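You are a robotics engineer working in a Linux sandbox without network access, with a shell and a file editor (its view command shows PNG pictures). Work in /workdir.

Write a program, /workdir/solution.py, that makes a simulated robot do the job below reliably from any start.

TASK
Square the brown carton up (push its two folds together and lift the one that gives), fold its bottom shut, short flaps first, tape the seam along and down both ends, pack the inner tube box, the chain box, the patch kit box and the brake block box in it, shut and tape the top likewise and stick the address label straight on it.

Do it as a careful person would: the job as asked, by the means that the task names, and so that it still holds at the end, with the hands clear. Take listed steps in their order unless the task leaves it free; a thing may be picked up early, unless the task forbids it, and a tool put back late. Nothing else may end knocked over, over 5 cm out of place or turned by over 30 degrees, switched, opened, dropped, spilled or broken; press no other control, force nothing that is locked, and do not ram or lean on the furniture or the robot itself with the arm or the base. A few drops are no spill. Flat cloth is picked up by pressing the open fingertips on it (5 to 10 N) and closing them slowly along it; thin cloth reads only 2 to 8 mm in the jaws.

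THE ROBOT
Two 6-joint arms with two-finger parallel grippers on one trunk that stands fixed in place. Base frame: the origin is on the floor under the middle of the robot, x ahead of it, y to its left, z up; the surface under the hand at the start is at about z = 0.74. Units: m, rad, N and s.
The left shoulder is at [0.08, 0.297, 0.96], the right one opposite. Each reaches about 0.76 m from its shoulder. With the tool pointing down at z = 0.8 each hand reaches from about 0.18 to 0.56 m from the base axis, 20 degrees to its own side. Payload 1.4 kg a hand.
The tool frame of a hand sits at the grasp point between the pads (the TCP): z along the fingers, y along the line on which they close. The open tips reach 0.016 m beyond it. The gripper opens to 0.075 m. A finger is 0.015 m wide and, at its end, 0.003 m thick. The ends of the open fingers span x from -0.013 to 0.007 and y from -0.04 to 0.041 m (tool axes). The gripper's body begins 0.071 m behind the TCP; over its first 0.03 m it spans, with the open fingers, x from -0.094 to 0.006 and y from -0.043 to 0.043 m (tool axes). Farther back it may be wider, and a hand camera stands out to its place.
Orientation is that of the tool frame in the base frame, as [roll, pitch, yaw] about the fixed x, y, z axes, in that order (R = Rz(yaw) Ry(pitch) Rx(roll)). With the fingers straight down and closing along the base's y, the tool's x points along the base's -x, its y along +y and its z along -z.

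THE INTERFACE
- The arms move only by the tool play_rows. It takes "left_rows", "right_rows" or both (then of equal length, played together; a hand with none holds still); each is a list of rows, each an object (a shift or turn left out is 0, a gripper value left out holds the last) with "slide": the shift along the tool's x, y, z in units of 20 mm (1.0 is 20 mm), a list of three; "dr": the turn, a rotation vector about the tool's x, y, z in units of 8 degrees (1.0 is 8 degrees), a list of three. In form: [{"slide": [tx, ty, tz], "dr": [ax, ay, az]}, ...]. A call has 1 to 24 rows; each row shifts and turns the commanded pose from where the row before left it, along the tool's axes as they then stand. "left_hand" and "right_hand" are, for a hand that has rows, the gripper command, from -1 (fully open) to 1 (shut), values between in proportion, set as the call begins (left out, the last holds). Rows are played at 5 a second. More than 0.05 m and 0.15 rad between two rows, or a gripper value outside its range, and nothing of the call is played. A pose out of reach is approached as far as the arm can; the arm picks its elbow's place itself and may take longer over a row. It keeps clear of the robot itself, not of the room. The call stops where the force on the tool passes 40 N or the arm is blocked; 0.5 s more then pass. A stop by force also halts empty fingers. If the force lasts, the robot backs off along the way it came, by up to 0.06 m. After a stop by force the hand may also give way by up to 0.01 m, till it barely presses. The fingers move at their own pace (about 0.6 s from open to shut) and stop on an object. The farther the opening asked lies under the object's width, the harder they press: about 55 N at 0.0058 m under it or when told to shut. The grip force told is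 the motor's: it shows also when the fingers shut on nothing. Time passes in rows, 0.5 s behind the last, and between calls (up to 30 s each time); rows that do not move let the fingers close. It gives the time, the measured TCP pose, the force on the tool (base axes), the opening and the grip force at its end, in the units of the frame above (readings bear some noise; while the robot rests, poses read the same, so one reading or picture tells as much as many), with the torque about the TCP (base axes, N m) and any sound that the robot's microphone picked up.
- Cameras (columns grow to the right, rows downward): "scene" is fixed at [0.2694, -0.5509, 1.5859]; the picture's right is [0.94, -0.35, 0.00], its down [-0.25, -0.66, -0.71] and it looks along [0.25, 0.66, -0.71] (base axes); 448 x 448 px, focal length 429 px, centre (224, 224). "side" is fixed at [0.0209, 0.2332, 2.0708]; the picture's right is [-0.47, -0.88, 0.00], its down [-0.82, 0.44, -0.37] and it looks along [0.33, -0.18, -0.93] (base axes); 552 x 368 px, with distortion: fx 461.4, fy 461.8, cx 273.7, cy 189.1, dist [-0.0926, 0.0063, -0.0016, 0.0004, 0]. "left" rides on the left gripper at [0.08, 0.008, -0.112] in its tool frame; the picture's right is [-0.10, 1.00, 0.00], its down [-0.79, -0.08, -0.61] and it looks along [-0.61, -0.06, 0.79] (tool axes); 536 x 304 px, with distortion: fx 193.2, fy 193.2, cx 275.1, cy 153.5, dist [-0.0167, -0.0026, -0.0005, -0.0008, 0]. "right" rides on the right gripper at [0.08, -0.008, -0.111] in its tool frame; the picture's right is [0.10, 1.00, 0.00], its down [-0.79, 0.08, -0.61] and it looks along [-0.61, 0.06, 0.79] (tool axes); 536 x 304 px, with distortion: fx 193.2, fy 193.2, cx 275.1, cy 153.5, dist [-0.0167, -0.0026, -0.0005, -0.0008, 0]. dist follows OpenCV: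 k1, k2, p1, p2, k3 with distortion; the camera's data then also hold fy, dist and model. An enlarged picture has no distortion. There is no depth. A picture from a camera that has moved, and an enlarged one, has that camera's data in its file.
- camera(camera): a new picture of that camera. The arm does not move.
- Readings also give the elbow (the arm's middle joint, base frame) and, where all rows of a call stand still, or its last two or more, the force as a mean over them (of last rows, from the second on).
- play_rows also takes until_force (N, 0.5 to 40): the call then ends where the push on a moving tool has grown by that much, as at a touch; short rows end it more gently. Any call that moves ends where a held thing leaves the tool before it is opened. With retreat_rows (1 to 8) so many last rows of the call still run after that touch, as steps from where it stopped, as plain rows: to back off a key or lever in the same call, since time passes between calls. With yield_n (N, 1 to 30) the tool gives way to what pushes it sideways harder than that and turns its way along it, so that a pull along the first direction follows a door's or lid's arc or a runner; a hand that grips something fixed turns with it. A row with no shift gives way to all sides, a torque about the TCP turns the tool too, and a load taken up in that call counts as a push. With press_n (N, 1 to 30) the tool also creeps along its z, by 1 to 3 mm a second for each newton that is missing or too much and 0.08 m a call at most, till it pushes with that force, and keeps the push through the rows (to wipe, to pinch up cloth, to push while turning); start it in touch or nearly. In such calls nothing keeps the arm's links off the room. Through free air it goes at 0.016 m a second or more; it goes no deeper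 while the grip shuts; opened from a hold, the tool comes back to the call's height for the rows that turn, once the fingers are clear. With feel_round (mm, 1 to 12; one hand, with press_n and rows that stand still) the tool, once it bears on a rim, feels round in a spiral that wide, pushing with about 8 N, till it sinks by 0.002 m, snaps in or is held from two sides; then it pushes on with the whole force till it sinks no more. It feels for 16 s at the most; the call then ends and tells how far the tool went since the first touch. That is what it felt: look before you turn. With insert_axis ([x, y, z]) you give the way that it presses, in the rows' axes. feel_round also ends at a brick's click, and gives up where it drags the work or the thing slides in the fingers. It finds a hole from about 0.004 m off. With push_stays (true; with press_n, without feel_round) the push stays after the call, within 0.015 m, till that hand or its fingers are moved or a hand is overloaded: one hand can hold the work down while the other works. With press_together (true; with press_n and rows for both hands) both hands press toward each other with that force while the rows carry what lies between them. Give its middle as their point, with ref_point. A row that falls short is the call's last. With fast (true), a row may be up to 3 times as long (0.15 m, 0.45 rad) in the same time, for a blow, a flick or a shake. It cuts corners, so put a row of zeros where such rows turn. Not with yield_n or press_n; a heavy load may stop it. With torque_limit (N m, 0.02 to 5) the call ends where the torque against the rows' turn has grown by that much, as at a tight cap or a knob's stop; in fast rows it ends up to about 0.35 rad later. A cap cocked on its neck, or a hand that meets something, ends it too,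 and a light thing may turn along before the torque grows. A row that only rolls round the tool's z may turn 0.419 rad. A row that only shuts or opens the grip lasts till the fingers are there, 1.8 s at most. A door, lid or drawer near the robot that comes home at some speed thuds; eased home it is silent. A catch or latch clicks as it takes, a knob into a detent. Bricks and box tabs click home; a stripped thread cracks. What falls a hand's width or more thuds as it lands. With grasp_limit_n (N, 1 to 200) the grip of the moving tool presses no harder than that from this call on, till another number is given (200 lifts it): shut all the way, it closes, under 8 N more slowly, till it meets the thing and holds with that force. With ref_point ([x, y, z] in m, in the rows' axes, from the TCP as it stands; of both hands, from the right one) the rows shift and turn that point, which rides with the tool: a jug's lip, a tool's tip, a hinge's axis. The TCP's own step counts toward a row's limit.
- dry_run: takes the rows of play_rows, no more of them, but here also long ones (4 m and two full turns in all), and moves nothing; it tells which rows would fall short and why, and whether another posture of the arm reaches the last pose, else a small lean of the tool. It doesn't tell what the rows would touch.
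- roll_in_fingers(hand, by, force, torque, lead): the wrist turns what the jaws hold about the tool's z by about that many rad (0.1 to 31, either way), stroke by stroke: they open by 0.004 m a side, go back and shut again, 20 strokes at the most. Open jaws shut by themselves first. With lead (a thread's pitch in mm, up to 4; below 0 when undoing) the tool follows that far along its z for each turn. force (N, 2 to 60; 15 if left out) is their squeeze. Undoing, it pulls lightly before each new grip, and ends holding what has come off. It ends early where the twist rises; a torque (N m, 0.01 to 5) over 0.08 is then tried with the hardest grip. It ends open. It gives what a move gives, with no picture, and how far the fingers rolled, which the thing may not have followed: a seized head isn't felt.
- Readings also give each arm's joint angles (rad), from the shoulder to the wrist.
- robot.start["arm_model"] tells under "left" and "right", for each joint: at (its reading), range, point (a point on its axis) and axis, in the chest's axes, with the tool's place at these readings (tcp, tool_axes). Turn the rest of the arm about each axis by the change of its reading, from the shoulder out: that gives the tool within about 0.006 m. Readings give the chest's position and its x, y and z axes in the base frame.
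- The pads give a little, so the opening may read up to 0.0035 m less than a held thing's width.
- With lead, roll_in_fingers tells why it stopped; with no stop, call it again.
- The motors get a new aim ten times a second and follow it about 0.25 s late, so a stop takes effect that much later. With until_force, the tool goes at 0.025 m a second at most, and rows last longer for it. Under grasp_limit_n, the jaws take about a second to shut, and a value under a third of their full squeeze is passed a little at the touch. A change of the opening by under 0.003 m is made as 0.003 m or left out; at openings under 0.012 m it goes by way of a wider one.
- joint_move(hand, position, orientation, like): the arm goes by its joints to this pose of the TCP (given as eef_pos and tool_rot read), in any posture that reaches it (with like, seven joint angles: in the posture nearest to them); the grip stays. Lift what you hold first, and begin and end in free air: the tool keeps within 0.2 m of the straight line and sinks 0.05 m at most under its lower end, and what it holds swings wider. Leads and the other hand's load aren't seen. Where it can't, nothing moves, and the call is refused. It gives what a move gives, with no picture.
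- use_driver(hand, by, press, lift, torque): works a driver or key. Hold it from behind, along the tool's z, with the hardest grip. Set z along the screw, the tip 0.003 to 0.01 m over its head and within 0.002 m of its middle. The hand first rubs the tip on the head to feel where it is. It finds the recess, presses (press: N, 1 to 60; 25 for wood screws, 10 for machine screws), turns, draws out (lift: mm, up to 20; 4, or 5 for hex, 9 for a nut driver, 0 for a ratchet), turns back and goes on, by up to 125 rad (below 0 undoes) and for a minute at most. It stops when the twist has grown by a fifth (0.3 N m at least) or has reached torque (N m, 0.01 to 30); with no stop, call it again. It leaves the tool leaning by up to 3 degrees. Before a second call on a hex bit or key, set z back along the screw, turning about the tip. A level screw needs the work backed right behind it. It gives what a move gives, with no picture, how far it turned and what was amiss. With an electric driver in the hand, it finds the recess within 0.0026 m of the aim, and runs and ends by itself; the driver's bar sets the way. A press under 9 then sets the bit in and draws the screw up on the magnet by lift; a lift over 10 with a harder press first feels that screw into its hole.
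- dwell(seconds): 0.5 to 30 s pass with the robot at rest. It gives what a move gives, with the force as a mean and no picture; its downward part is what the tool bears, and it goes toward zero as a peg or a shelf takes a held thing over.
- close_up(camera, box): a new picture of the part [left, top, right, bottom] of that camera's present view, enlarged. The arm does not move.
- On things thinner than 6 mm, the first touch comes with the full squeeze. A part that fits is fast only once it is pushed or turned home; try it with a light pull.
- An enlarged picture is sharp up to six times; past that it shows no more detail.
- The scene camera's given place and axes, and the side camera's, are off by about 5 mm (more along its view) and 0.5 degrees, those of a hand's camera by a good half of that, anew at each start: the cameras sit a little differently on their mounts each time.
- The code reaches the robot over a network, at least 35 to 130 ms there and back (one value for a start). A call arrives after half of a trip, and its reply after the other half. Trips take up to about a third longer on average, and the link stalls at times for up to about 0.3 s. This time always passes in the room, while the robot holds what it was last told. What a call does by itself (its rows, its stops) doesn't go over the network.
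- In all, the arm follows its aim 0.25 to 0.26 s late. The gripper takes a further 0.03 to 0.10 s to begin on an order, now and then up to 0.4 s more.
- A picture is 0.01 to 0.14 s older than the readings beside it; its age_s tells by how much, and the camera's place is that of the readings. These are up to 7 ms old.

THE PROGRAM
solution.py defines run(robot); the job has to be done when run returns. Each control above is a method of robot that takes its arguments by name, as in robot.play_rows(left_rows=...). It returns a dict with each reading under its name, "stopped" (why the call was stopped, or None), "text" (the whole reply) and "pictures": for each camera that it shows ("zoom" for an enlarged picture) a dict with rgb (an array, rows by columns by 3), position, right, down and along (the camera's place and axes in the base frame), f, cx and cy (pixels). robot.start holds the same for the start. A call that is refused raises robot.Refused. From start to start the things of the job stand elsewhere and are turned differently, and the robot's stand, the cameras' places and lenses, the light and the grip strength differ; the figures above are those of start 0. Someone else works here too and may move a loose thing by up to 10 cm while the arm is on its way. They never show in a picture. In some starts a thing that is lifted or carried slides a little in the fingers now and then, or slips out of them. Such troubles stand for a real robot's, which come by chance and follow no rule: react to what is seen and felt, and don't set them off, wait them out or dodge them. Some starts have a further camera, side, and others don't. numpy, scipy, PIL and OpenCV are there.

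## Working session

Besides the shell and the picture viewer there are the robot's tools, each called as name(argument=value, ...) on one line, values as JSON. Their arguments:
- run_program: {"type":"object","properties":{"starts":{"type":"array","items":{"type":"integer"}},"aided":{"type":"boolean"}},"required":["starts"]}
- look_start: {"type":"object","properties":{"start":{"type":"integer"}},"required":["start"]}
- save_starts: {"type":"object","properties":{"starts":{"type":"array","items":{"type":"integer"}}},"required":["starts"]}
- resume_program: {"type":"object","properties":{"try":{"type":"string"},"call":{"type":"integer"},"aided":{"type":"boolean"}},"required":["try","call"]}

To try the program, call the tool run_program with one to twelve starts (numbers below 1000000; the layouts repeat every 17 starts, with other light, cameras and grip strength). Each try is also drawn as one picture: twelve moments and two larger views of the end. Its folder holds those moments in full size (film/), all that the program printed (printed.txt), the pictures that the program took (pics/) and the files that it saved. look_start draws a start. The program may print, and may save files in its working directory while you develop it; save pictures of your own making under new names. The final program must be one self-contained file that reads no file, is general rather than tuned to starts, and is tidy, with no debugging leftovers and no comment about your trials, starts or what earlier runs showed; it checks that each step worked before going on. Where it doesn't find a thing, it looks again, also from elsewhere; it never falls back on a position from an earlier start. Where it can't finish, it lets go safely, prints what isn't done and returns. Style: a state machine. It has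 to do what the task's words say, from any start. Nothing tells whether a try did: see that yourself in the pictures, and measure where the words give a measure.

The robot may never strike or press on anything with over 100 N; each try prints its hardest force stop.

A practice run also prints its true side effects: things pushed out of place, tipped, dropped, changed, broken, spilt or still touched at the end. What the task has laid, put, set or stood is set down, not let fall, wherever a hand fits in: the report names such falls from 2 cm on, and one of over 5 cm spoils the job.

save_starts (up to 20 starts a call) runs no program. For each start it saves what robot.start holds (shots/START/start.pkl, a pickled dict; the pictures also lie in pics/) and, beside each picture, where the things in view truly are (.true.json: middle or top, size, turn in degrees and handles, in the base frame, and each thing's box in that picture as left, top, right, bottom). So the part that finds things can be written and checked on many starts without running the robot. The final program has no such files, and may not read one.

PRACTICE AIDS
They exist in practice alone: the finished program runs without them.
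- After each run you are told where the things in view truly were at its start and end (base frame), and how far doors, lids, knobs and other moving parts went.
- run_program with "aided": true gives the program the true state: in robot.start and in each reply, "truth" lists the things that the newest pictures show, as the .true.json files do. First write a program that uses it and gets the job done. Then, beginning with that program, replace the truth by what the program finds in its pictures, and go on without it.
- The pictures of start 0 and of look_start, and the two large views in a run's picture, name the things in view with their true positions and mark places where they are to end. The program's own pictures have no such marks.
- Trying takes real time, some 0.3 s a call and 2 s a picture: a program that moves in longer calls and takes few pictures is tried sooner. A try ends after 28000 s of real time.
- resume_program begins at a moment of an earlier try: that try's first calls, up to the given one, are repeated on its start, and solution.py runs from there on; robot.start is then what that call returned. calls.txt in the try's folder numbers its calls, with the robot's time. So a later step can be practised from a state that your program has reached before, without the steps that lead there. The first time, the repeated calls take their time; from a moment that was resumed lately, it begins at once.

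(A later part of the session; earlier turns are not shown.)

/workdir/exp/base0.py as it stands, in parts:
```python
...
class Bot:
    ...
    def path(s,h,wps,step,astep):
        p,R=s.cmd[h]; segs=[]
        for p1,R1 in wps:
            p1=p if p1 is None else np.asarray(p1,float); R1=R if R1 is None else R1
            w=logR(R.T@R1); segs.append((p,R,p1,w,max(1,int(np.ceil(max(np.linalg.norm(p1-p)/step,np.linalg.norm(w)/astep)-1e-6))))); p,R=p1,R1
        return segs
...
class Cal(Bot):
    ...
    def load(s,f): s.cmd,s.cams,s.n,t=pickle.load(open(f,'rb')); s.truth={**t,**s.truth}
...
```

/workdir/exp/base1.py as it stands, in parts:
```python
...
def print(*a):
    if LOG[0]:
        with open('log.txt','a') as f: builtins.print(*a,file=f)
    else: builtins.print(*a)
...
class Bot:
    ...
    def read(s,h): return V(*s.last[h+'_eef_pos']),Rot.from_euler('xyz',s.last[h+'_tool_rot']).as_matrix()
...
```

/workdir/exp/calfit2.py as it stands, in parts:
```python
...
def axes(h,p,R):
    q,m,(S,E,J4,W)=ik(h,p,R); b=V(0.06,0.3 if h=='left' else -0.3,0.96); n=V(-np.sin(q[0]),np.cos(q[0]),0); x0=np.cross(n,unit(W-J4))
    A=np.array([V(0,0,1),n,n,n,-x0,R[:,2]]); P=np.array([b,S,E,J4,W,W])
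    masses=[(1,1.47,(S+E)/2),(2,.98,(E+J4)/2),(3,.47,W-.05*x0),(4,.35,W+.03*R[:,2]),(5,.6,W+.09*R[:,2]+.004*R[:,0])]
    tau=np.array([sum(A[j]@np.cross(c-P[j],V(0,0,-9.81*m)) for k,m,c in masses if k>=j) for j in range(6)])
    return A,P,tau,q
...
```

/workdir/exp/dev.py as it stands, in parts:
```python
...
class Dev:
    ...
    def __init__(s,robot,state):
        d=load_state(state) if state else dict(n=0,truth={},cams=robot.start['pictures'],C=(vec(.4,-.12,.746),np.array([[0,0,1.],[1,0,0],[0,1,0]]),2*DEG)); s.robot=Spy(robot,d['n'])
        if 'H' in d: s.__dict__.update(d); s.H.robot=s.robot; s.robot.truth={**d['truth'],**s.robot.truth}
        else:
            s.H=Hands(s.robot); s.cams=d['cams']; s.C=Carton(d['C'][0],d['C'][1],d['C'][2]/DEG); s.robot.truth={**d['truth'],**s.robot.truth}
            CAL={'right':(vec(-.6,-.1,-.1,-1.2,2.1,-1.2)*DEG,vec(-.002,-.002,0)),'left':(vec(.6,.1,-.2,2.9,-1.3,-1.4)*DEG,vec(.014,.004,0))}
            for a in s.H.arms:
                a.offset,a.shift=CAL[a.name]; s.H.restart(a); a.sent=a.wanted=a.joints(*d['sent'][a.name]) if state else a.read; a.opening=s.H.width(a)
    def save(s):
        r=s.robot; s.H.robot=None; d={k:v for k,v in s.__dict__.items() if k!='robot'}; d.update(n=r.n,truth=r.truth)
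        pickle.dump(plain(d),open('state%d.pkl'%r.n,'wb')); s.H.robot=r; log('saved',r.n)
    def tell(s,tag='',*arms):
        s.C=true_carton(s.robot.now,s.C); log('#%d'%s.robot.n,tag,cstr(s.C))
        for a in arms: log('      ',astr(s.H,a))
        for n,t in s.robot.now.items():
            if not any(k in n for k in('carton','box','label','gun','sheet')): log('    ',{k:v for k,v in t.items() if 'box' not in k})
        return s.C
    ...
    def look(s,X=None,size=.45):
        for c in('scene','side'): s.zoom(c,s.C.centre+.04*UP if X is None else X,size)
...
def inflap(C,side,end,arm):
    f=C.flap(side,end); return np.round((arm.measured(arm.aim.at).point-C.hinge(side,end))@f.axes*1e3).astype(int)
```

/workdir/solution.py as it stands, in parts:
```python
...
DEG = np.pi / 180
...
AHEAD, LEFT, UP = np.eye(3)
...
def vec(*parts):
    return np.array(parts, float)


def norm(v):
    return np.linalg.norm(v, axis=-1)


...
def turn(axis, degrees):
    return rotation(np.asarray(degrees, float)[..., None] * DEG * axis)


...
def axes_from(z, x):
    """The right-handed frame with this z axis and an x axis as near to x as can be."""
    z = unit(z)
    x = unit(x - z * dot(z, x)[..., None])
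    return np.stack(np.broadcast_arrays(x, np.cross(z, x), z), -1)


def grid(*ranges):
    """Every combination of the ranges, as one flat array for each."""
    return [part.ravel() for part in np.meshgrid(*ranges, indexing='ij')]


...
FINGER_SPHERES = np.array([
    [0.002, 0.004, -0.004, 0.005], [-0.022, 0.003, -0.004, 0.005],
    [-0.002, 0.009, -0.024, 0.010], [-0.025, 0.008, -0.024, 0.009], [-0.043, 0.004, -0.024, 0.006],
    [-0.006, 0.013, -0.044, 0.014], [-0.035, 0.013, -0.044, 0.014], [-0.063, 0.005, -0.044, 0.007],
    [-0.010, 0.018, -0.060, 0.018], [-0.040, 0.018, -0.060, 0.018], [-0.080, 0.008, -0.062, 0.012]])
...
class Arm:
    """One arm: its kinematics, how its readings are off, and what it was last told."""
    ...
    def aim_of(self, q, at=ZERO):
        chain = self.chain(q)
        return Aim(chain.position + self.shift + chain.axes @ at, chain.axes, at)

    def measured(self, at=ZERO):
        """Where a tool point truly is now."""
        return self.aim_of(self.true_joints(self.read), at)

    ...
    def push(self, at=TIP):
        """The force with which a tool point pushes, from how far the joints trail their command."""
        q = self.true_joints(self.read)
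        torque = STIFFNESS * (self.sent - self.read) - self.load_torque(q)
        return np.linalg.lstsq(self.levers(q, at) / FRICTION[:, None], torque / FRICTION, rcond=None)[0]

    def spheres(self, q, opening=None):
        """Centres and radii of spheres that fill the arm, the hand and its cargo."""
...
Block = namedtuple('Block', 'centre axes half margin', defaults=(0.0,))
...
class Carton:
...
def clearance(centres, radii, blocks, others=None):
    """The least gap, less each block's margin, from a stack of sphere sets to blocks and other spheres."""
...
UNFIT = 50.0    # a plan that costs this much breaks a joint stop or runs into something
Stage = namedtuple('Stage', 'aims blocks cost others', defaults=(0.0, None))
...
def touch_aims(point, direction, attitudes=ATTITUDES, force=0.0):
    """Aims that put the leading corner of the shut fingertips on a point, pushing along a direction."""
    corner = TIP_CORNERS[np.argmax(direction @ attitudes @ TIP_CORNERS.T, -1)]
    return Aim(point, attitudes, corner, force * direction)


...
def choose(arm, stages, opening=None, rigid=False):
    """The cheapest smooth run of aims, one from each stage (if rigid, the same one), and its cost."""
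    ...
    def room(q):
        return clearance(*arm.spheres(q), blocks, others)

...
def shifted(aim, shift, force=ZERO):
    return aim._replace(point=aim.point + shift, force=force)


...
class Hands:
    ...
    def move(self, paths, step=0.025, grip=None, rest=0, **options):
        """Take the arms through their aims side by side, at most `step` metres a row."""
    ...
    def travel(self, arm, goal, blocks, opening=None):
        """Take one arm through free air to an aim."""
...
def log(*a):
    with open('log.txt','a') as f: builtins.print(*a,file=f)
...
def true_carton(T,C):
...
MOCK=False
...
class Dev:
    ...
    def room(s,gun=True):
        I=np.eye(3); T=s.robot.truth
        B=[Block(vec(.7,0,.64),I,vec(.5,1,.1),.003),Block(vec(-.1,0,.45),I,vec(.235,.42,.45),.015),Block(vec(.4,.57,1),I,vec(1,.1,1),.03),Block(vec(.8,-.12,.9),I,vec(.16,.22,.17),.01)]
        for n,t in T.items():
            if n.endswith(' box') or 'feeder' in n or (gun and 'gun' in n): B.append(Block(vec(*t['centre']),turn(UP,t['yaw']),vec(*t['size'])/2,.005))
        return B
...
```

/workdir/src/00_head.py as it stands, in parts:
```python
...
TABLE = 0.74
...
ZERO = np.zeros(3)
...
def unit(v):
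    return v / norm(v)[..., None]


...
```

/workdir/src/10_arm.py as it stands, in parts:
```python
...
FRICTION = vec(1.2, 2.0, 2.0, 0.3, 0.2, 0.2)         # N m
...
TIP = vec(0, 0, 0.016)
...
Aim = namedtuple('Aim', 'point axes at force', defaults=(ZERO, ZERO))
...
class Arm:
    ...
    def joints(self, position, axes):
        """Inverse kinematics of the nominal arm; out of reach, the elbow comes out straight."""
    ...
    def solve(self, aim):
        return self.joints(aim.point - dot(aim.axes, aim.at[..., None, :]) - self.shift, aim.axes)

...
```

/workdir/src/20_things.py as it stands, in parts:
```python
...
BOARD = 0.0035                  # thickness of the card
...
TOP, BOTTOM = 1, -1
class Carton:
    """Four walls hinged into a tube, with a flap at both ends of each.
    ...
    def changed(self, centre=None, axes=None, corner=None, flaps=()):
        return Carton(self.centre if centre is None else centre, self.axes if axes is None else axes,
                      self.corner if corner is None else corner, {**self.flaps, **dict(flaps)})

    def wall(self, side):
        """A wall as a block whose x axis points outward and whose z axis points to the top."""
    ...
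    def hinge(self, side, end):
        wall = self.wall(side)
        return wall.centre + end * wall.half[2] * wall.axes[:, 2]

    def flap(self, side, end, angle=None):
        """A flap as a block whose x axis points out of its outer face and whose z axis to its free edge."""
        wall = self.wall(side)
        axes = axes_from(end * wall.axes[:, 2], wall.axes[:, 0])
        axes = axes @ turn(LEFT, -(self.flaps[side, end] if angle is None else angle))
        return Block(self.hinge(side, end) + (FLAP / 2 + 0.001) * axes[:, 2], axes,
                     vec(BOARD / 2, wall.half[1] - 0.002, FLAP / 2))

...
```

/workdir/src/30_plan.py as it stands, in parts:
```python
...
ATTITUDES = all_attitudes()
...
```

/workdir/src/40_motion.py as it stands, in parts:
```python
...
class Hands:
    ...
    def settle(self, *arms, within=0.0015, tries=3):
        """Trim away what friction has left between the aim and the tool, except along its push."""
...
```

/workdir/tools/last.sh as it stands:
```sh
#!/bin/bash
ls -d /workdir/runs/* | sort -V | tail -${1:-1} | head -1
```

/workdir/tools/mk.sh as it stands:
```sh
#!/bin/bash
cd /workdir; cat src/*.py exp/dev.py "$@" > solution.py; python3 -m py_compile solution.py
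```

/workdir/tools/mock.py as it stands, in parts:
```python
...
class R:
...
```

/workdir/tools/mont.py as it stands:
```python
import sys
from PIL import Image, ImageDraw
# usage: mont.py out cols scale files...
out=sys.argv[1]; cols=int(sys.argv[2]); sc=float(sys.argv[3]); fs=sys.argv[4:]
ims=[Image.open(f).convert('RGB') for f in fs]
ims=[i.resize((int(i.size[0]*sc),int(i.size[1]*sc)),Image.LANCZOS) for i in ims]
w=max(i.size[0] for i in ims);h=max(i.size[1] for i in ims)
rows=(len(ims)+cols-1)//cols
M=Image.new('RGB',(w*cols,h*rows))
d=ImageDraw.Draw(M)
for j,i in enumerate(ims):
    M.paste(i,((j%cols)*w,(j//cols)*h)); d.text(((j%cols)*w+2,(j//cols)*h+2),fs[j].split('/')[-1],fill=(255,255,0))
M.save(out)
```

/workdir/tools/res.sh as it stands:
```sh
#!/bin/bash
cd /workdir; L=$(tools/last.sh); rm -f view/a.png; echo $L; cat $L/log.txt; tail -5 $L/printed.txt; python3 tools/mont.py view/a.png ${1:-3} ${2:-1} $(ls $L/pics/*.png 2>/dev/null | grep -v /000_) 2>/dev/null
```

run_program(starts=[14], aided=true)

```text
start 14: the program ran to its end; ended at 320 s after 421 calls; force stops 0; side effects: none; picture: runs/045_start14/film.png
truly, at the start (base frame, m): brown carton middle [0.4, -0.04, 0.742], turned -90.0 degrees; inner tube box middle [0.32, 0.155, 0.761], turned 2.0 degrees; brown carton inside top [0.355, -0.04, 0.823], turned -90.0 degrees; chain box middle [0.298, 0.248, 0.755], turned 59.0 degrees; patch kit box middle [0.45, 0.15, 0.752], turned -93.0 degrees; brake block box middle [0.423, 0.265, 0.755], turned -76.0 degrees; address label middle [0.575, 0.19, 0.815], turned -90.0 degrees; brown carton left bottom flap middle [0.313, -0.01, 0.748], turned to 0.0 degrees (shut 90.0, open 0.0); brown carton front bottom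 flap middle [0.309, -0.04, 0.742], turned to 0.0 degrees (shut 90.0, open 0.0); brown carton back bottom flap middle [0.309, -0.2, 0.751], turned to 0.0 degrees (shut 90.0, open 0.0); brown carton left wall middle [0.4, -0.01, 0.748], turned to 2.0 degrees (shut 90.0, open 0.0); brown carton right bottom flap middle [0.312, -0.23, 0.745], turned to -0.0 degrees (shut 90.0, open 0.0); brown carton back wall middle [0.4, -0.2, 0.751], turned to 178.0 degrees (shut 90.0, open 0.0); brown carton right wall middle [0.4, -0.23, 0.745], turned to 2.0 degrees (shut 90.0, open 0.0); brown carton left top flap middle [0.487, -0.01, 0.748], turned to 0.0 degrees (shut 90.0, open 0.0); brown carton front top flap middle [0.491, -0.04, 0.742], turned to 0.0 degrees (shut 90.0, open 0.0)
truly, at the end (base frame, m): brown carton middle [0.414, 0.019, 0.742], turned -89.0 degrees; inner tube box middle [0.318, 0.165, 0.761], turned 3.0 degrees; brown carton inside top [0.37, 0.018, 0.823], turned -89.0 degrees; chain box middle [0.298, 0.248, 0.755], turned 59.0 degrees; patch kit box middle [0.448, 0.177, 0.752], turned -89.0 degrees; brake block box middle [0.423, 0.265, 0.755], turned -76.0 degrees; address label middle [0.575, 0.19, 0.815], turned -90.0 degrees; brown carton left wall middle [0.414, 0.049, 0.748], turned to 2.0 degrees (shut 90.0, open 0.0); brown carton front top flap middle [0.506, 0.019, 0.742], turned to 0.0 degrees (shut 90.0, open 0.0); brown carton back wall middle [0.416, -0.141, 0.751], turned to 178.0 degrees (shut 90.0, open 0.0); brown carton left top flap middle [0.501, 0.049, 0.748], turned to 0.0 degrees (shut 90.0, open 0.0); brown carton front bottom flap middle [0.323, 0.018, 0.742], turned to 0.1 degrees (shut 90.0, open 0.0); brown carton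 left bottom flap middle [0.327, 0.048, 0.748], turned to 0.0 degrees (shut 90.0, open 0.0); brown carton back top flap middle [0.507, -0.141, 0.751], turned to 0.0 degrees (shut 90.0, open 0.0); brown carton right wall middle [0.416, -0.172, 0.745], turned to 2.0 degrees (shut 90.0, open 0.0); brown carton back bottom flap middle [0.324, -0.142, 0.751], turned to 0.5 degrees (shut 90.0, open 0.0)
truly, parts that move: brown carton left bottom flap turns from 90 (shut) to 0 (open) degrees: 0 at the start, 0 to 0 on the way, 0 at the end; brown carton front bottom flap turns from 90 (shut) to 0 (open) degrees: 0 at the start, 0 to 0.1 on the way, 0.1 at the end; brown carton back bottom flap turns from 90 (shut) to 0 (open) degrees: 0 at the start, 0 to 0.5 on the way, 0.5 at the end; brown carton left wall turns from 90 (shut) to 0 (open) degrees: 2 at the start, 2 to 2 on the way, 2 at the end; brown carton right bottom flap turns from 90 (shut) to 0 (open) degrees: -0 at the start, -0 to -0 on the way, -0 at the end; brown carton back wall turns from 90 (shut) to 0 (open) degrees: 178 at the start, 178 to 178 on the way, 178 at the end; brown carton right wall turns from 90 (shut) to 0 (open) degrees: 2 at the start, 2 to 2 on the way, 2 at the end; brown carton left top flap turns from 90 (shut) to 0 (open) degrees: 0 at the start, 0 to 0 on the way, 0 at the end
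```

```bash
cd /workdir; tools/res.sh
```

```text
/workdir/runs/045_start14
open 0 az 0 lean 0 z 0.7508 0/6 (7N) 0/7 (8N) 0/4 (4N) 0/4 (8N)
open 0 az 0 lean 30 z 0.7504 0/19 (7N) 0/17 (6N) 1/7 (2N) 0/3 (9N)
open 0 az 45 lean 45 z 0.7484 0/2 (8N) 0/3 (9N) 11/14 (3N) 5/9 (11N)
open 0 az 70 lean 50 z 0.7478 0/3 (5N) 0/3 (7N) 13/19 (3N) 11/14 (9N)
open 0 az 90 lean 60 z 0.7476 0/10 (5N) 0/7 (6N) 15/20 (5N) 14/17 (7N)
open 0 az 90 lean 45 z 0.7480 0/13 (6N) 0/13 (8N) 11/16 (3N) 8/12 (9N)
open 0 az 90 lean 25 z 0.7494 0/4 (6N) 0/3 (8N) 7/11 (3N) -1/2 (11N)
open 0 az 105 lean 45 z 0.7474 2/4 (6N) 0/3 (7N) 10/17 (2N) 10/13 (9N)
open 0 az 120 lean 45 z 0.7474 0/10 (6N) 0/3 (6N) 13/19 (3N) 13/16 (8N)
open 0 az 135 lean 40 z 0.7476 1/5 (5N) 0/2 (6N) 14/17 (1N) 11/14 (8N)
open 0 az 135 lean 20 z 0.7490 0/3 (6N) 0/3 (8N) 6/10 (1N) 0/2 (11N)
open 0 az 180 lean 10 z 0.7501 0/2 (11N) 0/2 (6N) 0/3 (7N) 0/3 (6N)
open 0 az 180 lean 20 z 0.7498 7/9 (8N) 0/4 (4N) 0/5 (6N) 0/4 (4N)
open 0 az 180 lean 30 z 0.7493 11/12 (8N) 3/7 (4N) 2/7 (6N) 0/4 (3N)
open 0 az 180 lean 38 z 0.7492 10/13 (9N) 3/8 (3N) 4/9 (4N) 0/3 (3N)
open 0.04 az 180 lean 30 z 0.7492 13/14 (8N) 2/6 (4N) 5/9 (6N) 0/4 (3N)
open 0.04 az 180 lean 15 z 0.7497 10/12 (9N) 0/3 (4N) 0/4 (5N) 0/3 (4N)
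open 0.04 az 0 lean 0 z 0.7504 0/2 (6N) 0/3 (8N) 5/10 (4N) 0/3 (9N)
open 0.04 az 0 lean 30 z 0.7499 0/3 (9N) 0/3 (6N) 3/9 (2N) 0/2 (9N)
open 0.04 az 90 lean 10 z 0.7502 0/6 (6N) 0/6 (7N) 0/3 (4N) 0/3 (7N)
open 0.04 az 90 lean 30 z 0.7490 0/2 (6N) 0/3 (7N) 6/12 (3N) 0/3 (10N)
open 0.04 az 90 lean 55 z 0.7484 1/3 (6N) 0/2 (6N) 14/20 (4N) 13/17 (8N)
```

```bash
cd /workdir; cat > exp/e17.py <<'E'
def run(robot):
    D=Dev(robot,None); H=D.H; L,R=H.arms
    H.travel(R,R.aim_of(vec(-40,0,100,75,0,0)*DEG),D.room()[:3])
    tc=lambda:true_carton(D.robot.now,D.C) if not MOCK else D.C
    for op in(0,.06):
      for az,lean in[(0,0),(0,15),(0,30),(45,45),(70,50),(90,45),(90,25),(120,45),(180,20),(180,36)] if op==0 else[(180,30),(0,0),(0,30)]:
        C=D.C=tc()
        nt=turn(UP,az)@turn(LEFT,lean)@UP
        A0=axes_from(-UP,AHEAD)@axes_from(nt,turn(UP,az+90)@AHEAD).T
        p=C.centre*vec(1,1,0)+vec(0,-.015,.7525)
        att=turn(UP,np.arange(0,360,5))@A0; att=att[np.abs(att[:,0,2])<=np.abs(att[:,1,2])*.2+1e-6]
        aims=touch_aims(p,-UP,att)
        (a,),cost=choose(L,[Stage(aims,D.room()[:3])],op)
        if cost>UNFIT: log('skip',az,lean); continue
        H.travel(L,shifted(a,.03*UP),D.room()[:3],op); H.move({L:shifted(a,-.002*UP)},step=.01); H.move({L:shifted(a,-.002*UP,-4*UP)})
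        out=[]
        for i,d in enumerate((AHEAD,-AHEAD,AHEAD,-AHEAD)):
            if i==2: H.move({L:L.aim._replace(axes=turn(UP,20)@L.aim.axes)},step=.005); H.move({L:L.aim._replace(axes=turn(UP,-20)@L.aim.axes)},step=.005)
            c0=D.C=tc(); m0=L.measured(a.at).point
            H.move({L:shifted(L.aim,(.03 if i in(0,3) else .06)*d,-4*UP)},step=.005)
            c1=tc(); m1=L.measured(a.at).point; F=L.push(a.at)
            out.append('%d/%d (%.1f/%.1f)'%((c1.centre+c1.axes@c0.axes.T@(m0-c0.centre)-m0)@d*1e3,(m1-m0)@d*1e3,F@d,-F[2]))
        log('open',op,'az',az,'lean',lean,'z %.4f'%m1[2],*out)
        H.move({L:shifted(L.aim,.04*UP)})
E
tools/mk.sh exp/e17.py; python3 tools/mock.py 14 | grep -v ^open; python3 - <<'E'
import pickle,sys; sys.path.insert(0,'/workdir')
from solution import *
d=pickle.load(open('runs/045_start14/dry.pkl','rb')); L,R=Arm('left'),Arm('right')
print(d[0][2][:300]); 
nf=2*len(FINGER_SPHERES)
nm=lambda i:'fing' if i<nf else (['body']*6+['mot','wr','boom','boom','cam','m1','m2','m3','cuff','fa','fa','fa','elb','ua'])[i-nf]
o=[]
for q,qr,t in d[:120]:
    c,r=L.spheres(q); c2,r2=R.spheres(qr); G=norm(c[:,None]-c2)-r[:,None]-r2; i,j=np.unravel_index(G.argmin(),G.shape)
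    o.append((int(G.min()*1e3),'X' if 'other arm' in t else '-',nm(i)+'/'+nm(j)))
print(' '.join('%d%s%s'%(a,b,c if (b=='X' and a>5) or (b=='-' and a<-5) else '') for a,b,c in sorted(o)))
best=[]
y=np.array(['body' in t for q,qr,t in d[120:]]); Q=np.array([q for q,_,_ in d[120:]]); S=L.spheres(Q)
for x in np.arange(.08,.2,.005):
  for z in np.arange(.8,1,.005):
    g=clearance(*S,[Block(vec(x-.3,0,z-.4),np.eye(3),vec(.3,.5,.4))]); best.append((np.sum((g<0)!=y),round(x,3),round(z,3)))
print(y.sum(),sorted(best)[:12])
E
```

```text
skip 0 15
skip 180 20
skip 180 36
skip 180 30
mock ok: 93 calls 721 rows ~209 s, cpu 0.8
every row is in reach
-19X -19X -18-fing/fing -18X -18X -18X -16X -15-fing/fing -15X -15X -14X -14X -13X -13X -13X -12X -10-body/fing -10-boom/fing -10-fing/fing -10X -10X -9-fing/cam -8X -7-fing/cam -6-cuff/fing -6-wr/cam -6X -6X -5- -4X -4X -3- -3- -3X -3X -3X -3X -3X -2- -2X -2X 0X 1X 2- 3- 3- 3X 6- 6Xfing/fa 7- 7- 7Xfing/cuff 7Xfing/elb 8Xcuff/m2 8Xm3/m2 9- 9Xfa/cam 10- 10- 10- 11- 11Xfing/fa 13- 14- 15- 15Xcuff/fing 16- 16- 17- 17Xbody/fing 18- 19- 20- 21- 21- 22- 22Xfa/fing 23- 23Xfing/fa 24- 25- 25Xcam/elb 25Xfing/cuff 26Xm2/fing 27- 28Xcam/cuff 29- 29- 30- 31- 35- 35- 36- 36- 39- 39- 39- 40- 41- 41- 41Xfing/cuff 42- 42- 42- 42Xm3/fing 44- 45- 46- 46- 46- 47- 47- 47- 47- 47Xfing/elb 48- 48- 48- 49- 49-
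37 [(np.int64(23), np.float64(0.15), np.float64(0.865)), (np.int64(23), np.float64(0.155), np.float64(0.85)), (np.int64(23), np.float64(0.155), np.float64(0.855)), (np.int64(23), np.float64(0.155), np.float64(0.86)), (np.int64(23), np.float64(0.155), np.float64(0.875)), (np.int64(23), np.float64(0.155), np.float64(0.88)), (np.int64(23), np.float64(0.155), np.float64(0.885)), (np.int64(23), np.float64(0.16), np.float64(0.845)), (np.int64(23), np.float64(0.16), np.float64(0.86)), (np.int64(23), np.float64(0.16), np.float64(0.875)), (np.int64(23), np.float64(0.16), np.float64(0.88)), (np.int64(24), np.float64(0.135), np.float64(0.885))]
```

run_program(starts=[14], aided=true)

```text
start 14: the program ran to its end; ended at 202 s after 92 calls; force stops 0; side effects: none; picture: runs/046_start14/film.png
truly, at the start (base frame, m): brown carton middle [0.4, -0.04, 0.742], turned -90.0 degrees; inner tube box middle [0.32, 0.155, 0.761], turned 2.0 degrees; brown carton inside top [0.355, -0.04, 0.823], turned -90.0 degrees; chain box middle [0.298, 0.248, 0.755], turned 59.0 degrees; patch kit box middle [0.45, 0.15, 0.752], turned -93.0 degrees; brake block box middle [0.423, 0.265, 0.755], turned -76.0 degrees; address label middle [0.575, 0.19, 0.815], turned -90.0 degrees; brown carton left bottom flap middle [0.313, -0.01, 0.748], turned to 0.0 degrees (shut 90.0, open 0.0); brown carton front bottom flap middle [0.309, -0.04, 0.742], turned to 0.0 degrees (shut 90.0, open 0.0); brown carton back bottom flap middle [0.309, -0.2, 0.751], turned to 0.0 degrees (shut 90.0, open 0.0); brown carton left wall middle [0.4, -0.01, 0.748], turned to 2.0 degrees (shut 90.0, open 0.0); brown carton right bottom flap middle [0.312, -0.23, 0.745], turned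 to -0.0 degrees (shut 90.0, open 0.0); brown carton back wall middle [0.4, -0.2, 0.751], turned to 178.0 degrees (shut 90.0, open 0.0); brown carton right wall middle [0.4, -0.23, 0.745], turned to 2.0 degrees (shut 90.0, open 0.0); brown carton left top flap middle [0.487, -0.01, 0.748], turned to 0.0 degrees (shut 90.0, open 0.0); brown carton front top flap middle [0.491, -0.04, 0.742], turned to 0.0 degrees (shut 90.0, open 0.0)
truly, at the end (base frame, m): brown carton middle [0.443, -0.062, 0.742], turned -88.0 degrees; inner tube box middle [0.32, 0.155, 0.761], turned 2.0 degrees; brown carton inside top [0.399, -0.063, 0.823], turned -88.0 degrees; chain box middle [0.298, 0.248, 0.755], turned 59.0 degrees; patch kit box middle [0.45, 0.15, 0.752], turned -93.0 degrees; brake block box middle [0.423, 0.265, 0.755], turned -76.0 degrees; address label middle [0.575, 0.19, 0.815], turned -90.0 degrees; brown carton back wall middle [0.45, -0.221, 0.751], turned to 178.0 degrees (shut 90.0, open 0.0); brown carton right wall middle [0.451, -0.252, 0.745], turned to 2.0 degrees (shut 90.0, open 0.0); brown carton left wall middle [0.442, -0.031, 0.748], turned to 2.0 degrees (shut 90.0, open 0.0); brown carton back bottom flap middle [0.359, -0.225, 0.751], turned to 0.0 degrees (shut 90.0, open 0.0); brown carton back top flap middle [0.541, -0.218, 0.751], turned to 0.0 degrees (shut 90.0, open 0.0); brown carton front bottom flap middle [0.352, -0.065, 0.742], turned to 0.0 degrees (shut 90.0, open 0.0); brown carton front top flap middle [0.535, -0.058, 0.742], turned to 0.0 degrees (shut 90.0, open 0.0); brown carton right bottom flap middle [0.364, -0.255, 0.745], turned to -0.0 degrees (shut 90.0, open 0.0); brown carton left bottom flap middle [0.355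, -0.035, 0.748], turned to 0.0 degrees (shut 90.0, open 0.0)
truly, parts that move: brown carton left bottom flap turns from 90 (shut) to 0 (open) degrees: 0 at the start, 0 to 0 on the way, 0 at the end; brown carton front bottom flap turns from 90 (shut) to 0 (open) degrees: 0 at the start, 0 to 0 on the way, 0 at the end; brown carton back bottom flap turns from 90 (shut) to 0 (open) degrees: 0 at the start, 0 to 0 on the way, 0 at the end; brown carton left wall turns from 90 (shut) to 0 (open) degrees: 2 at the start, 2 to 2 on the way, 2 at the end; brown carton right bottom flap turns from 90 (shut) to 0 (open) degrees: -0 at the start, -0 to -0 on the way, -0 at the end; brown carton back wall turns from 90 (shut) to 0 (open) degrees: 178 at the start, 178 to 178 on the way, 178 at the end; brown carton right wall turns from 90 (shut) to 0 (open) degrees: 2 at the start, 2 to 2 on the way, 2 at the end; brown carton left top flap turns from 90 (shut) to 0 (open) degrees: 0 at the start, 0 to 0 on the way, 0 at the end
```

```bash
cd /workdir; tools/res.sh
```

```text
/workdir/runs/046_start14
open 0 az 0 lean 0 z 0.7527 0/12 (1.9/5.8) 0/18 (3.1/5.3) 10/27 (2.9/6.7) 0/11 (-1.7/6.3)
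open 0 az 0 lean 15 z 0.7529 11/11 (1.7/1.8) 11/15 (3.4/3.9) 0/19 (2.2/8.0) 0/9 (-1.6/6.3)
open 0 az 0 lean 30 z 0.7528 1/6 (3.9/8.2) 7/16 (3.0/2.1) 16/25 (3.8/6.8) 0/4 (-0.6/5.0)
open 0 az 45 lean 45 z 0.7514 10/14 (2.4/4.2) 21/29 (1.6/4.7) 27/41 (2.5/4.7) 0/5 (0.4/4.7)
open 0 az 70 lean 50 z 0.7505 0/22 (0.7/3.1) 0/49 (-0.2/4.0) 0/52 (0.6/3.9) 0/18 (0.2/3.9)
open 0 az 90 lean 45 z 0.7506 12/17 (1.7/3.5) 25/37 (1.1/2.2) 39/47 (1.7/3.3) 1/6 (1.2/4.1)
open 0 az 90 lean 25 z 0.7510 0/15 (0.6/6.2) 8/26 (2.0/4.3) 13/33 (0.9/6.0) 0/15 (-1.1/4.4)
open 0 az 120 lean 45 z 0.7497 13/17 (1.8/2.7) 29/35 (1.3/4.3) 35/43 (1.6/4.3) 1/6 (1.2/3.9)
skip 180 20
skip 180 36
skip 180 30
skip 0 0
open 0.06 az 0 lean 30 z 0.7520 2/16 (0.7/7.8) 7/24 (2.7/3.5) 14/33 (1.2/7.2) 0/12 (-0.7/4.4)
```

```bash
cd /workdir; cat > exp/e17.py <<'E'
def run(robot):
    D=Dev(robot,None); H=D.H; L,R=H.arms
    H.travel(R,R.aim_of(vec(-40,0,100,75,0,0)*DEG),D.room()[:3])
    tc=lambda:true_carton(D.robot.now,D.C) if not MOCK else D.C
    op=0
    for az in(70,70,-70,0,0,30,50,90,110,135):
      out=[]
      for lean in(25,30,35,40,45,50,50,55):
        if az==0 and lean>40: lean-=40
        C=D.C=tc()
        nt=turn(UP,az)@turn(LEFT,lean)@UP
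        A0=axes_from(-UP,AHEAD)@axes_from(nt,turn(UP,az+90)@AHEAD).T
        d=AHEAD if C.centre[0]<.4 else -AHEAD
        p=C.centre*vec(1,1,0)+vec(0,-.015,.7525)-.01*d
        att=turn(UP,np.arange(0,360,5))@A0; att=att[np.abs(att[:,0,2])<=np.abs(att[:,1,2])*.2+1e-6]
        (a,),cost=choose(L,[Stage(touch_aims(p,-UP,att),D.room()[:3])],op)
        if cost>UNFIT: out.append('%d:skip'%lean); continue
        H.travel(L,shifted(a,.02*UP),D.room()[:3],op); H.move({L:[shifted(a,-.002*UP),shifted(a,-.002*UP,-4*UP)]},step=.01)
        c0=D.C=tc(); m0=L.measured(a.at).point
        H.move({L:shifted(L.aim,.03*d,-4*UP)},step=.008)
        c1=tc(); m1=L.measured(a.at).point; F=L.push(a.at)
        out.append('%d:%d/%d'%(lean,(c1.centre+c1.axes@c0.axes.T@(m0-c0.centre)-m0)@d*1e3,(m1-m0)@d*1e3))
        H.move({L:shifted(L.aim,.025*UP)})
      log('az',az,*out)
E
tools/mk.sh exp/e17.py; python3 tools/mock.py 14 | tail -1
```

```text
mock ok: 286 calls 990 rows ~398 s, cpu 1.6
```

run_program(starts=[14], aided=true)

```text
start 14: the program ran to its end; ended at 377 s after 274 calls; force stops 0; side effects: none; picture: runs/047_start14/film.png
truly, at the start (base frame, m): brown carton middle [0.4, -0.04, 0.742], turned -90.0 degrees; inner tube box middle [0.32, 0.155, 0.761], turned 2.0 degrees; brown carton inside top [0.355, -0.04, 0.823], turned -90.0 degrees; chain box middle [0.298, 0.248, 0.755], turned 59.0 degrees; patch kit box middle [0.45, 0.15, 0.752], turned -93.0 degrees; brake block box middle [0.423, 0.265, 0.755], turned -76.0 degrees; address label middle [0.575, 0.19, 0.815], turned -90.0 degrees; brown carton left bottom flap middle [0.313, -0.01, 0.748], turned to 0.0 degrees (shut 90.0, open 0.0); brown carton front bottom flap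 middle [0.309, -0.04, 0.742], turned to 0.0 degrees (shut 90.0, open 0.0); brown carton back bottom flap middle [0.309, -0.2, 0.751], turned to 0.0 degrees (shut 90.0, open 0.0); brown carton left wall middle [0.4, -0.01, 0.748], turned to 2.0 degrees (shut 90.0, open 0.0); brown carton right bottom flap middle [0.312, -0.23, 0.745], turned to -0.0 degrees (shut 90.0, open 0.0); brown carton back wall middle [0.4, -0.2, 0.751], turned to 178.0 degrees (shut 90.0, open 0.0); brown carton right wall middle [0.4, -0.23, 0.745], turned to 2.0 degrees (shut 90.0, open 0.0); brown carton left top flap middle [0.487, -0.01, 0.748], turned to 0.0 degrees (shut 90.0, open 0.0); brown carton front top flap middle [0.491, -0.04, 0.742], turned to 0.0 degrees (shut 90.0, open 0.0)
truly, at the end (base frame, m): brown carton middle [0.402, -0.113, 0.742], turned -87.0 degrees; inner tube box middle [0.32, 0.155, 0.761], turned 2.0 degrees; brown carton inside top [0.357, -0.115, 0.823], turned -87.0 degrees; chain box middle [0.298, 0.248, 0.755], turned 59.0 degrees; patch kit box middle [0.45, 0.15, 0.752], turned -93.0 degrees; brake block box middle [0.423, 0.265, 0.755], turned -76.0 degrees; address label middle [0.575, 0.19, 0.815], turned -90.0 degrees; brown carton back wall middle [0.411, -0.272, 0.751], turned to 178.0 degrees (shut 90.0, open 0.0); brown carton back bottom flap middle [0.32, -0.278, 0.751], turned to 0.0 degrees (shut 90.0, open 0.0); brown carton left wall middle [0.4, -0.083, 0.748], turned to 2.0 degrees (shut 90.0, open 0.0); brown carton front bottom flap middle [0.31, -0.118, 0.742], turned to 0.0 degrees (shut 90.0, open 0.0); brown carton back top flap middle [0.502, -0.267, 0.751], turned to -0.0 degrees (shut 90.0, open 0.0); brown carton front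 top flap middle [0.493, -0.107, 0.742], turned to 0.0 degrees (shut 90.0, open 0.0); brown carton left bottom flap middle [0.313, -0.088, 0.748], turned to 0.0 degrees (shut 90.0, open 0.0); brown carton left top flap middle [0.487, -0.078, 0.748], turned to 0.2 degrees (shut 90.0, open 0.0); red tape gun middle [0.45, -0.443, 0.769], turned -1.0 degrees
truly, parts that move: brown carton left bottom flap turns from 90 (shut) to 0 (open) degrees: 0 at the start, 0 to 0 on the way, 0 at the end; brown carton front bottom flap turns from 90 (shut) to 0 (open) degrees: 0 at the start, 0 to 0 on the way, 0 at the end; brown carton back bottom flap turns from 90 (shut) to 0 (open) degrees: 0 at the start, 0 to 0 on the way, 0 at the end; brown carton left wall turns from 90 (shut) to 0 (open) degrees: 2 at the start, 2 to 2 on the way, 2 at the end; brown carton right bottom flap turns from 90 (shut) to 0 (open) degrees: -0 at the start, -0 to -0 on the way, -0 at the end; brown carton back wall turns from 90 (shut) to 0 (open) degrees: 178 at the start, 178 to 178 on the way, 178 at the end; brown carton right wall turns from 90 (shut) to 0 (open) degrees: 2 at the start, 2 to 2 on the way, 2 at the end; brown carton left top flap turns from 90 (shut) to 0 (open) degrees: 0 at the start, 0 to 0.2 on the way, 0.2 at the end
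```

```bash
cd /workdir; tools/res.sh
```

```text
/workdir/runs/047_start14
az 70 25:13/18 30:14/16 35:17/19 40:14/16 45:18/19 50:0/25 50:2/26 55:9/22
az 70 25:11/20 30:10/13 35:17/19 40:14/16 45:21/24 50:1/26 50:0/26 55:10/21
az -70 25:16/18 30:21/24 35:17/19 40:18/20 45:18/21 50:0/24 50:0/26 55:6/21
az 0 25:0/9 30:13/16 35:7/12 40:12/15 5:skip 10:skip 10:skip 15:skip
az 0 25:skip 30:9/12 35:13/16 40:10/13 5:skip 10:skip 10:skip 15:skip
az 30 25:0/14 30:8/16 35:9/12 40:15/18 45:0/27 50:0/33 50:0/32 55:0/29
az 50 25:skip 30:9/12 35:12/17 40:16/20 45:0/26 50:0/28 50:0/25 55:1/26
az 90 25:skip 30:14/16 35:18/22 40:14/16 45:8/26 50:1/25 50:4/26 55:8/21
az 110 25:7/20 30:12/16 35:14/18 40:14/16 45:17/19 50:0/26 50:0/25 55:21/26
az 135 25:14/16 30:17/21 35:15/17 40:16/21 45:14/18 50:20/22 50:8/14 55:skip
```

```bash
cd /workdir
cat > exp/e15.py <<'E'
def fold_plan(D,arm,C,side,end,angles,r=.062,others=None,also=()):
    stages=[]; u=unit(C.wall(side).centre-C.centre)
    for i,a in enumerate(angles):
        c=C.changed(flaps={(k,end):max(a,0) for k in (side,)+tuple(also)})
        f=C.flap(side,end,a); n=f.axes[:,0]
        p=C.hinge(side,end)+r*(UP*np.cos(a*DEG)-u*np.sin(a*DEG))+n*BOARD/2
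        att=ATTITUDES[-ATTITUDES[:,:,2]@n>np.cos((32 if a<70 else 60)*DEG)]
        aims=touch_aims(p,-n,att,1.*(a>0))
        blocks=D.room()[:3]+[b._replace(margin=.004) for b in c.blocks()[:4]]+[c.flap(k,end)._replace(margin=-.004 if k==side else .004) for k in range(4)]
        stages.append(Stage(aims,blocks,.3*(1+att[:,:,2]@n),None if others is None else others[i]))
    return choose(arm,stages,0)
def run(robot):
    D=Dev(robot,'/workdir/runs/043_start14/state96.pkl'); H=D.H; L,R=H.arms
    C=D.tell('start',L,R)
    angles=[-20,0,5,10,20,30,45,60,75,90,105,120,135]
    pl,cl=fold_plan(D,L,C,0,BOTTOM,angles,also=(2,))
    pr,cr=fold_plan(D,R,C,2,BOTTOM,angles,also=(0,),others=[L.spheres(L.solve(a),0) for a in pl])
    log('cost',cl,cr)
    if MOCK:
        for a,b in zip(pl,pr): log((L.solve(a)/DEG).round(),a.axes[:,2].round(2),(R.solve(b)/DEG).round(),b.axes[:,2].round(2))
        return
    B=D.room()[:3]+C.blocks()
    H.travel(L,pl[0],B); H.travel(R,pr[0],B); H.settle(L,R); D.tell('ready',L,R); D.save()
    for i in range(1,13):
        H.move({L:pl[i],R:pr[i]},step=.006); c=D.tell('at %d'%angles[i]); log('      ',inflap(c,0,BOTTOM,L),inflap(c,2,BOTTOM,R),L.push(),R.push())
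        if c.corner<60: return
        if i in(5,7,9,10,12):
            if i in(9,12): D.look()
            H.move({L:pl[i-1::-1],R:pr[i-1::-1]},step=.02); D.tell('free')
            if i<12: H.move({L:pl[1:i],R:pr[1:i]},step=.02)
    D.look(); D.save()
E
tools/mk.sh exp/e15.py; python3 tools/mock.py runs/043_start14/state96.pkl
```

```text
#96 start [ 0.389 -0.066  0.871] yaw 128 z [ 0.  0. -1.] th 77 
       l [0.312 0.042 0.969] err [-1  0  0] dq [ 0.3 -0.  -0.4  0.9  0.1  0.6] F [-1.2  3.3  3.3] w 0.0000
       r [ 0.467 -0.173  0.969] err [1 0 0] dq [-0.3 -0.3  0.4 -0.5  1.1 -1.5] F [ 0.7 -1.7  2.6] w 0.0000
cost 9.72728926974941 185.21306236940356
[-36. -13. 172. -69. -24.  -0.] [ 0.5  -0.87 -0.  ] [ -8.  63.  76. 131.  82.  40.] [ 0.  1. -0.]
[-37. -15. 166. -61. -23.  -0.] [ 0.5  -0.87 -0.  ] [-6. 50. 75. 88. 72. 56.] [-0.07  0.96 -0.26]
[-37. -19. 154. -28. -24.   7.] [ 0.44 -0.86 -0.26] [-6. 45. 83. 84. 72. 77.] [-0.07  0.96 -0.26]
[-38. -18. 153. -29. -24.   7.] [ 0.44 -0.86 -0.26] [-4. 43. 83. 83. 73. 81.] [-0.07  0.96 -0.26]
[-39. -16. 148. -26. -23.   7.] [ 0.44 -0.86 -0.26] [-3. 40. 87. 77. 73. 84.] [-0.07  0.96 -0.26]
[-37.  -8. 132.   0. -27.  -3.] [ 0.32 -0.81 -0.5 ] [-2. 39. 91. 72. 74. 88.] [-0.07  0.96 -0.26]
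[-38.  -4. 127.   0. -26.  -3.] [ 0.32 -0.81 -0.5 ] [ 1. 39. 81. 79. 58. 88.] [-0.19  0.84 -0.5 ]
[-38.  -1. 127.  -3. -26.  -4.] [ 0.32 -0.81 -0.5 ] [ 6. 37. 77. 76. 44. 76.] [-0.19  0.68 -0.71]
[-43.   7. 112.  17. -14.  -5.] [ 0.32 -0.63 -0.71] [ 7. 36. 81. 72. 44. 77.] [-0.19  0.68 -0.71]
[-43.   9. 114.  14. -14.  -5.] [ 0.32 -0.63 -0.71] [12. 37. 74. 78. 28. 90.] [-0.25  0.43 -0.87]
[-46.  19.  98.  34.  -7.  -8.] [ 0.25 -0.43 -0.87] [12. 38. 77. 75. 28. 89.] [-0.25  0.43 -0.87]
[-46.  19. 102.  30.  -7.  -8.] [ 0.25 -0.43 -0.87] [17. 34. 81. 69. 15. 96.] [-0.13  0.22 -0.97]
[-47.  31.  84.  50.  -3.  -8.] [ 0.13 -0.22 -0.97] [15. 35. 82. 67. 15. 95.] [-0.13  0.22 -0.97]
mock ok: 0 calls 0 rows ~0 s, cpu 0.2
```

```bash
cd /workdir; cat > /tmp/t1.py <<'E'
import sys; sys.path.insert(0,'/workdir')
from solution import *
I=np.eye(3); room=[Block(vec(.7,0,.64),I,vec(.5,1,.1),.045),Block(vec(-.1,0,.45),I,vec(.245,.42,.43),.015),Block(vec(.4,.54,1),I,vec(1,.1,1),.03)]
le,az,ro=grid([5,12,20,27,33],np.arange(0,360,15),np.arange(0,360,15))
for total,half,z0,z1,zm in((90,.1135,.825,.871,.9),(180,.0835,.871,.79,.93),(-180,.0835,.871,.79,.93)):
  for cx in(.3,.4,.5):
    for cy in(-.12,0):
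        o=[]
        for arm in(Arm('left'),Arm('right')):
            n=-arm.side*LEFT; A=axes_from(n,AHEAD)@turn(UP,az)@turn(LEFT,le)@turn(UP,ro-az)
            st=[]
            for a,z in zip(np.linspace(0,total,5),(z0,zm,zm,zm,z1)):
                st.append(Stage(touch_aims(vec(cx,cy,z)-n*half,n,turn(LEFT,a)@A,7),room))
            aims,c=choose(arm,st,0,True)
            o.append('%s c %.1f lean %.0f %s %s'%(arm.name[0],c,np.arccos(aims[0].axes[:,2]@n)/DEG,(arm.solve(aims[0])/DEG).round().astype(int),(arm.solve(aims[-1])/DEG).round().astype(int)))
        print(total,cx,cy,*o)
E
python3 /tmp/t1.py
```

```text
90 0.3 -0.12 l c 0.1 lean 27 [-31  31 154 -71 -36 -42] [-23  40 118  13 -71 -73] r c 0.9 lean 27 [-27  29 140  26  76 -48] [-20  48 104  80  50   3]
90 0.3 0 l c 0.1 lean 27 [ -4  23 160 -54 -60 -21] [ -3  47 108  65 -65 -20] r c 0.1 lean 27 [  4  23 160 -54  60  21] [  3  47 108  65  65  20]
90 0.4 -0.12 l c 0.0 lean 33 [-22  41 134 -55 -39 -80] [-18  54  85  57 -66 -93] r c 0.5 lean 33 [-21  43 140 -56  76  37] [-16  51  86  78  50  35]
90 0.4 0 l c 0.0 lean 27 [ -1  44 139 -64 -62 -61] [ -1  51  93  65 -63 -61] r c 0.0 lean 27 [  1  41 140 -62  62  46] [ 1 53 89 66 64 47]
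90 0.5 -0.12 l c 0.0 lean 27 [-17  55 109 -54 -48 -72] [-14  66  59  54 -67 -93] r c 62.6 lean 27 [-16  66 108 -85  79  90] [-15  65  61  81  59  59]
90 0.5 0 l c 0.1 lean 33 [ -1  53 121 -70 -56 -61] [ -1  63  59  71 -57 -62] r c 0.1 lean 33 [  1  53 121 -70  56  61] [ 1 63 59 71 57 62]
180 0.3 -0.12 l c 166.3 lean 20 [-44  26 158 -83 -28  22] [ -30   96   97 -141  -74  159] r c 167.5 lean 12 [-20  48 117  85  81 -85] [-22  79 106  91  57  70]
180 0.3 0 l c 172.3 lean 20 [  -8   40  162 -100  -63  -64] [ -7  85 100 108 -76 -53] r c 172.3 lean 20 [   8   40  162 -100   63   64] [  7  85 100 108  76  53]
180 0.4 -0.12 l c 144.8 lean 5 [-26  46 135 -84 -68  81] [ -22   79  103  -97  -64 -110] r c 180.5 lean 20 [-16  38 129 -23  84  36] [-15  89  67 123  56  82]
180 0.4 0 l c 150.1 lean 5 [ -5  46 130 -85 -80 -45] [  -6   80  122 -111  -89  135] r c 150.1 lean 5 [  5  46 130 -85  80  45] [   6   80  122 -111   89 -135]
180 0.5 -0.12 l c 73.2 lean 5 [-20  63 106 -84 -74 100] [-18  78  81 -65 -67 -72] r c 195.4 lean 33 [ -12   83   88 -143   64  124] [-10  99  14 121  49  94]
180 0.5 0 l c 142.3 lean 5 [ -4  59 100 -78 -81 -53] [  -4   78   73   53  -89 -111] r c 142.3 lean 5 [  4  59 100 -78  81  53] [  4  78  73  53  89 111]
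-180 0.3 -0.12 l c 162.2 lean 27 [ -28   58  117  -85  -89 -105] [ -56   76  146 -133   -7   75] r c 176.8 lean 20 [-13  58  99  94  58 -27] [-24  89 120 119  78  80]
-180 0.3 0 l c 171.0 lean 5 [  -7   49  146  -79  -87 -109] [ -10   79  150 -144  -75   40] r c 171.0 lean 5 [  7  49 146 -79  87 109] [  10   79  150 -144   75  -40]
-180 0.4 -0.12 l c 146.7 lean 5 [-22  55 114 -84 -73 -64] [ -28   75  122 -104  -57  122] r c 194.4 lean 20 [-15  73  80 126  56  82] [-16  56 125 -37  84  36]
-180 0.4 0 l c 156.6 lean 12 [  -5   52  105   67  -82 -107] [  -5   77  115 -124  -74  -82] r c 161.8 lean 20 [ 5 57 93 82 74 98] [   5   80  119 -133   66   84]
-180 0.5 -0.12 l c 70.7 lean 5 [ -18   73   82  -75  -68 -114] [-21  68 104 -70 -72  86] r c 194.1 lean 33 [-11  58  68  83  53 103] [ -10  125   14 -140   58  139]
-180 0.5 0 l c 150.8 lean 12 [  -4   65   73   72  -80 -106] [  -4   85   83 -114  -75  -80] r c 150.9 lean 5 [ 4 64 74 31 86 41] [   5   78  103 -113   81  -38]
```

```bash
cd /workdir; ls runs/016_start14/*.pkl; cat > exp/e18.py <<'E'
def cone(n,leans):
    le,az,ro=grid(leans,np.arange(0,360,15),np.arange(0,360,15))
    return axes_from(n,UP+.1*AHEAD)@turn(UP,az)@turn(LEFT,le)@turn(UP,ro-az)
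def carry_plan(D,arm,poses,side,F,spot=ZERO):
    C=poses[0]; w=C.wall(side); n=-w.axes[:,0]; A=cone(n,[10,20,28]); st=[]
    p=w.centre+w.axes@(spot+vec(BOARD/2,0,0)); u=unit(C.centre-w.centre)
    at=touch_aims(p,n,A).at
    for c,gap in [(C,.025)]+[(c,0) for c in poses]+[(poses[-1],.025)]:
        M=c.axes@C.axes.T
        st.append(Stage(Aim(c.centre+M@(p-C.centre-gap*u),M@A,at,M@u*F*(gap==0)),D.room()[:3]+D.room()[4:]))
    return choose(arm,st,0,True)
def run(robot):
    D=Dev(robot,'/workdir/runs/016_start14/state76.pkl'); H=D.H; L,R=H.arms
    C=D.tell('start',L,R); poses=[C]
    for a in np.arange(0,91,10):
        h=.1312*np.sin(a*DEG)+.0835*np.cos(a*DEG)
        poses.append(C.changed(vec(C.centre[0]-.02*a/90,C.centre[1]+.08*a/90,TABLE+h+.012),turn(LEFT,a)@C.axes))
    poses.append(poses[-1].changed(poses[-1].centre-.014*UP))
    P={}
    for a,s in((L,0),(R,2)): P[a],c=carry_plan(D,a,poses,s,6); log(c,(a.solve(P[a][0])/DEG).round(),(a.solve(P[a][-1])/DEG).round())
    B=D.room()[:3]+D.room()[4:]+C.blocks()
    for a in P: H.travel(a,P[a][0],B,0)
    H.settle(L,R); D.tell('ready',L,R)
    H.move({a:P[a][1]._replace(force=ZERO) for a in P},step=.006); D.tell('touch',L,R)
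    H.move({a:P[a][1] for a in P},step=.004); D.tell('squeeze',L,R); D.look()
    for i in range(2,len(poses),2):
        H.move({a:P[a][i:i+2] for a in P},step=.01); D.tell('carry %d'%(i*10-10),L,R)
    H.move({a:P[a][-2] for a in P},step=.005); D.tell('down',L,R); D.look(); D.P=[P[L],P[R]]; D.save()
    H.move({a:[P[a][-2]._replace(force=ZERO),P[a][-1]] for a in P},step=.006); D.tell('free'); D.save()
E
python3 - <<'E'
s=open('/workdir/exp/dev.py').read()
s=s.replace("s.C=Carton(d['C'][0],d['C'][1],d['C'][2]/DEG);","c=d.get('C') or (vec(.4,-.12,.8),np.array([[0,0,1.],[1,0,0],[0,1,0]]),1.5); s.C=Carton(c[0],c[1],c[2]/DEG);").replace("a.joints(*d['sent'][a.name]) if state else","a.joints(*d['sent'][a.name]) if 'sent' in d else")
open('/workdir/exp/dev.py','w').write(s)
E
tools/mk.sh exp/e18.py; python3 tools/mock.py runs/016_start14/state76.pkl | grep -v "^  \|carry"
```

```text
runs/016_start14/state76.pkl
#76 start [ 0.41  -0.122  0.823] yaw 88 z [ 1.   -0.03 -0.  ] th 86 
0.0 [-18.  44. 134. -59. -46. -84.] [ -4.  52.  96.  70. -63. -72.]
0.6653814854648519 [-23.  41. 118.  14.  78. -19.] [-8. 55. 86. 79. 58. 26.]
#81 ready [ 0.41  -0.122  0.823] yaw 88 z [ 1.   -0.03 -0.  ] th 86 
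#82 touch [ 0.41  -0.122  0.823] yaw 88 z [ 1.   -0.03 -0.  ] th 86 
#83 squeeze [ 0.41  -0.122  0.823] yaw 88 z [ 1.   -0.03 -0.  ] th 86 
#89 down [ 0.41  -0.122  0.823] yaw 88 z [ 1.   -0.03 -0.  ] th 86 
#90 free [ 0.41  -0.122  0.823] yaw 88 z [ 1.   -0.03 -0.  ] th 86 
mock ok: 14 calls 80 rows ~26 s, cpu 0.6
```

```bash
cd /workdir; python3 - <<'E'
s=open('/workdir/exp/dev.py').read()
s=s.replace("    def save(s):","""                if state and 'sent' not in d and not MOCK: s.robot.joint_move(hand=a.name,position=list(robot.start[a.name+'_eef_pos']),orientation=list(robot.start[a.name+'_tool_rot']))
    def save(s):""")
open('/workdir/exp/dev.py','w').write(s)
E
tools/mk.sh exp/e18.py
```

```text
(no output)
```

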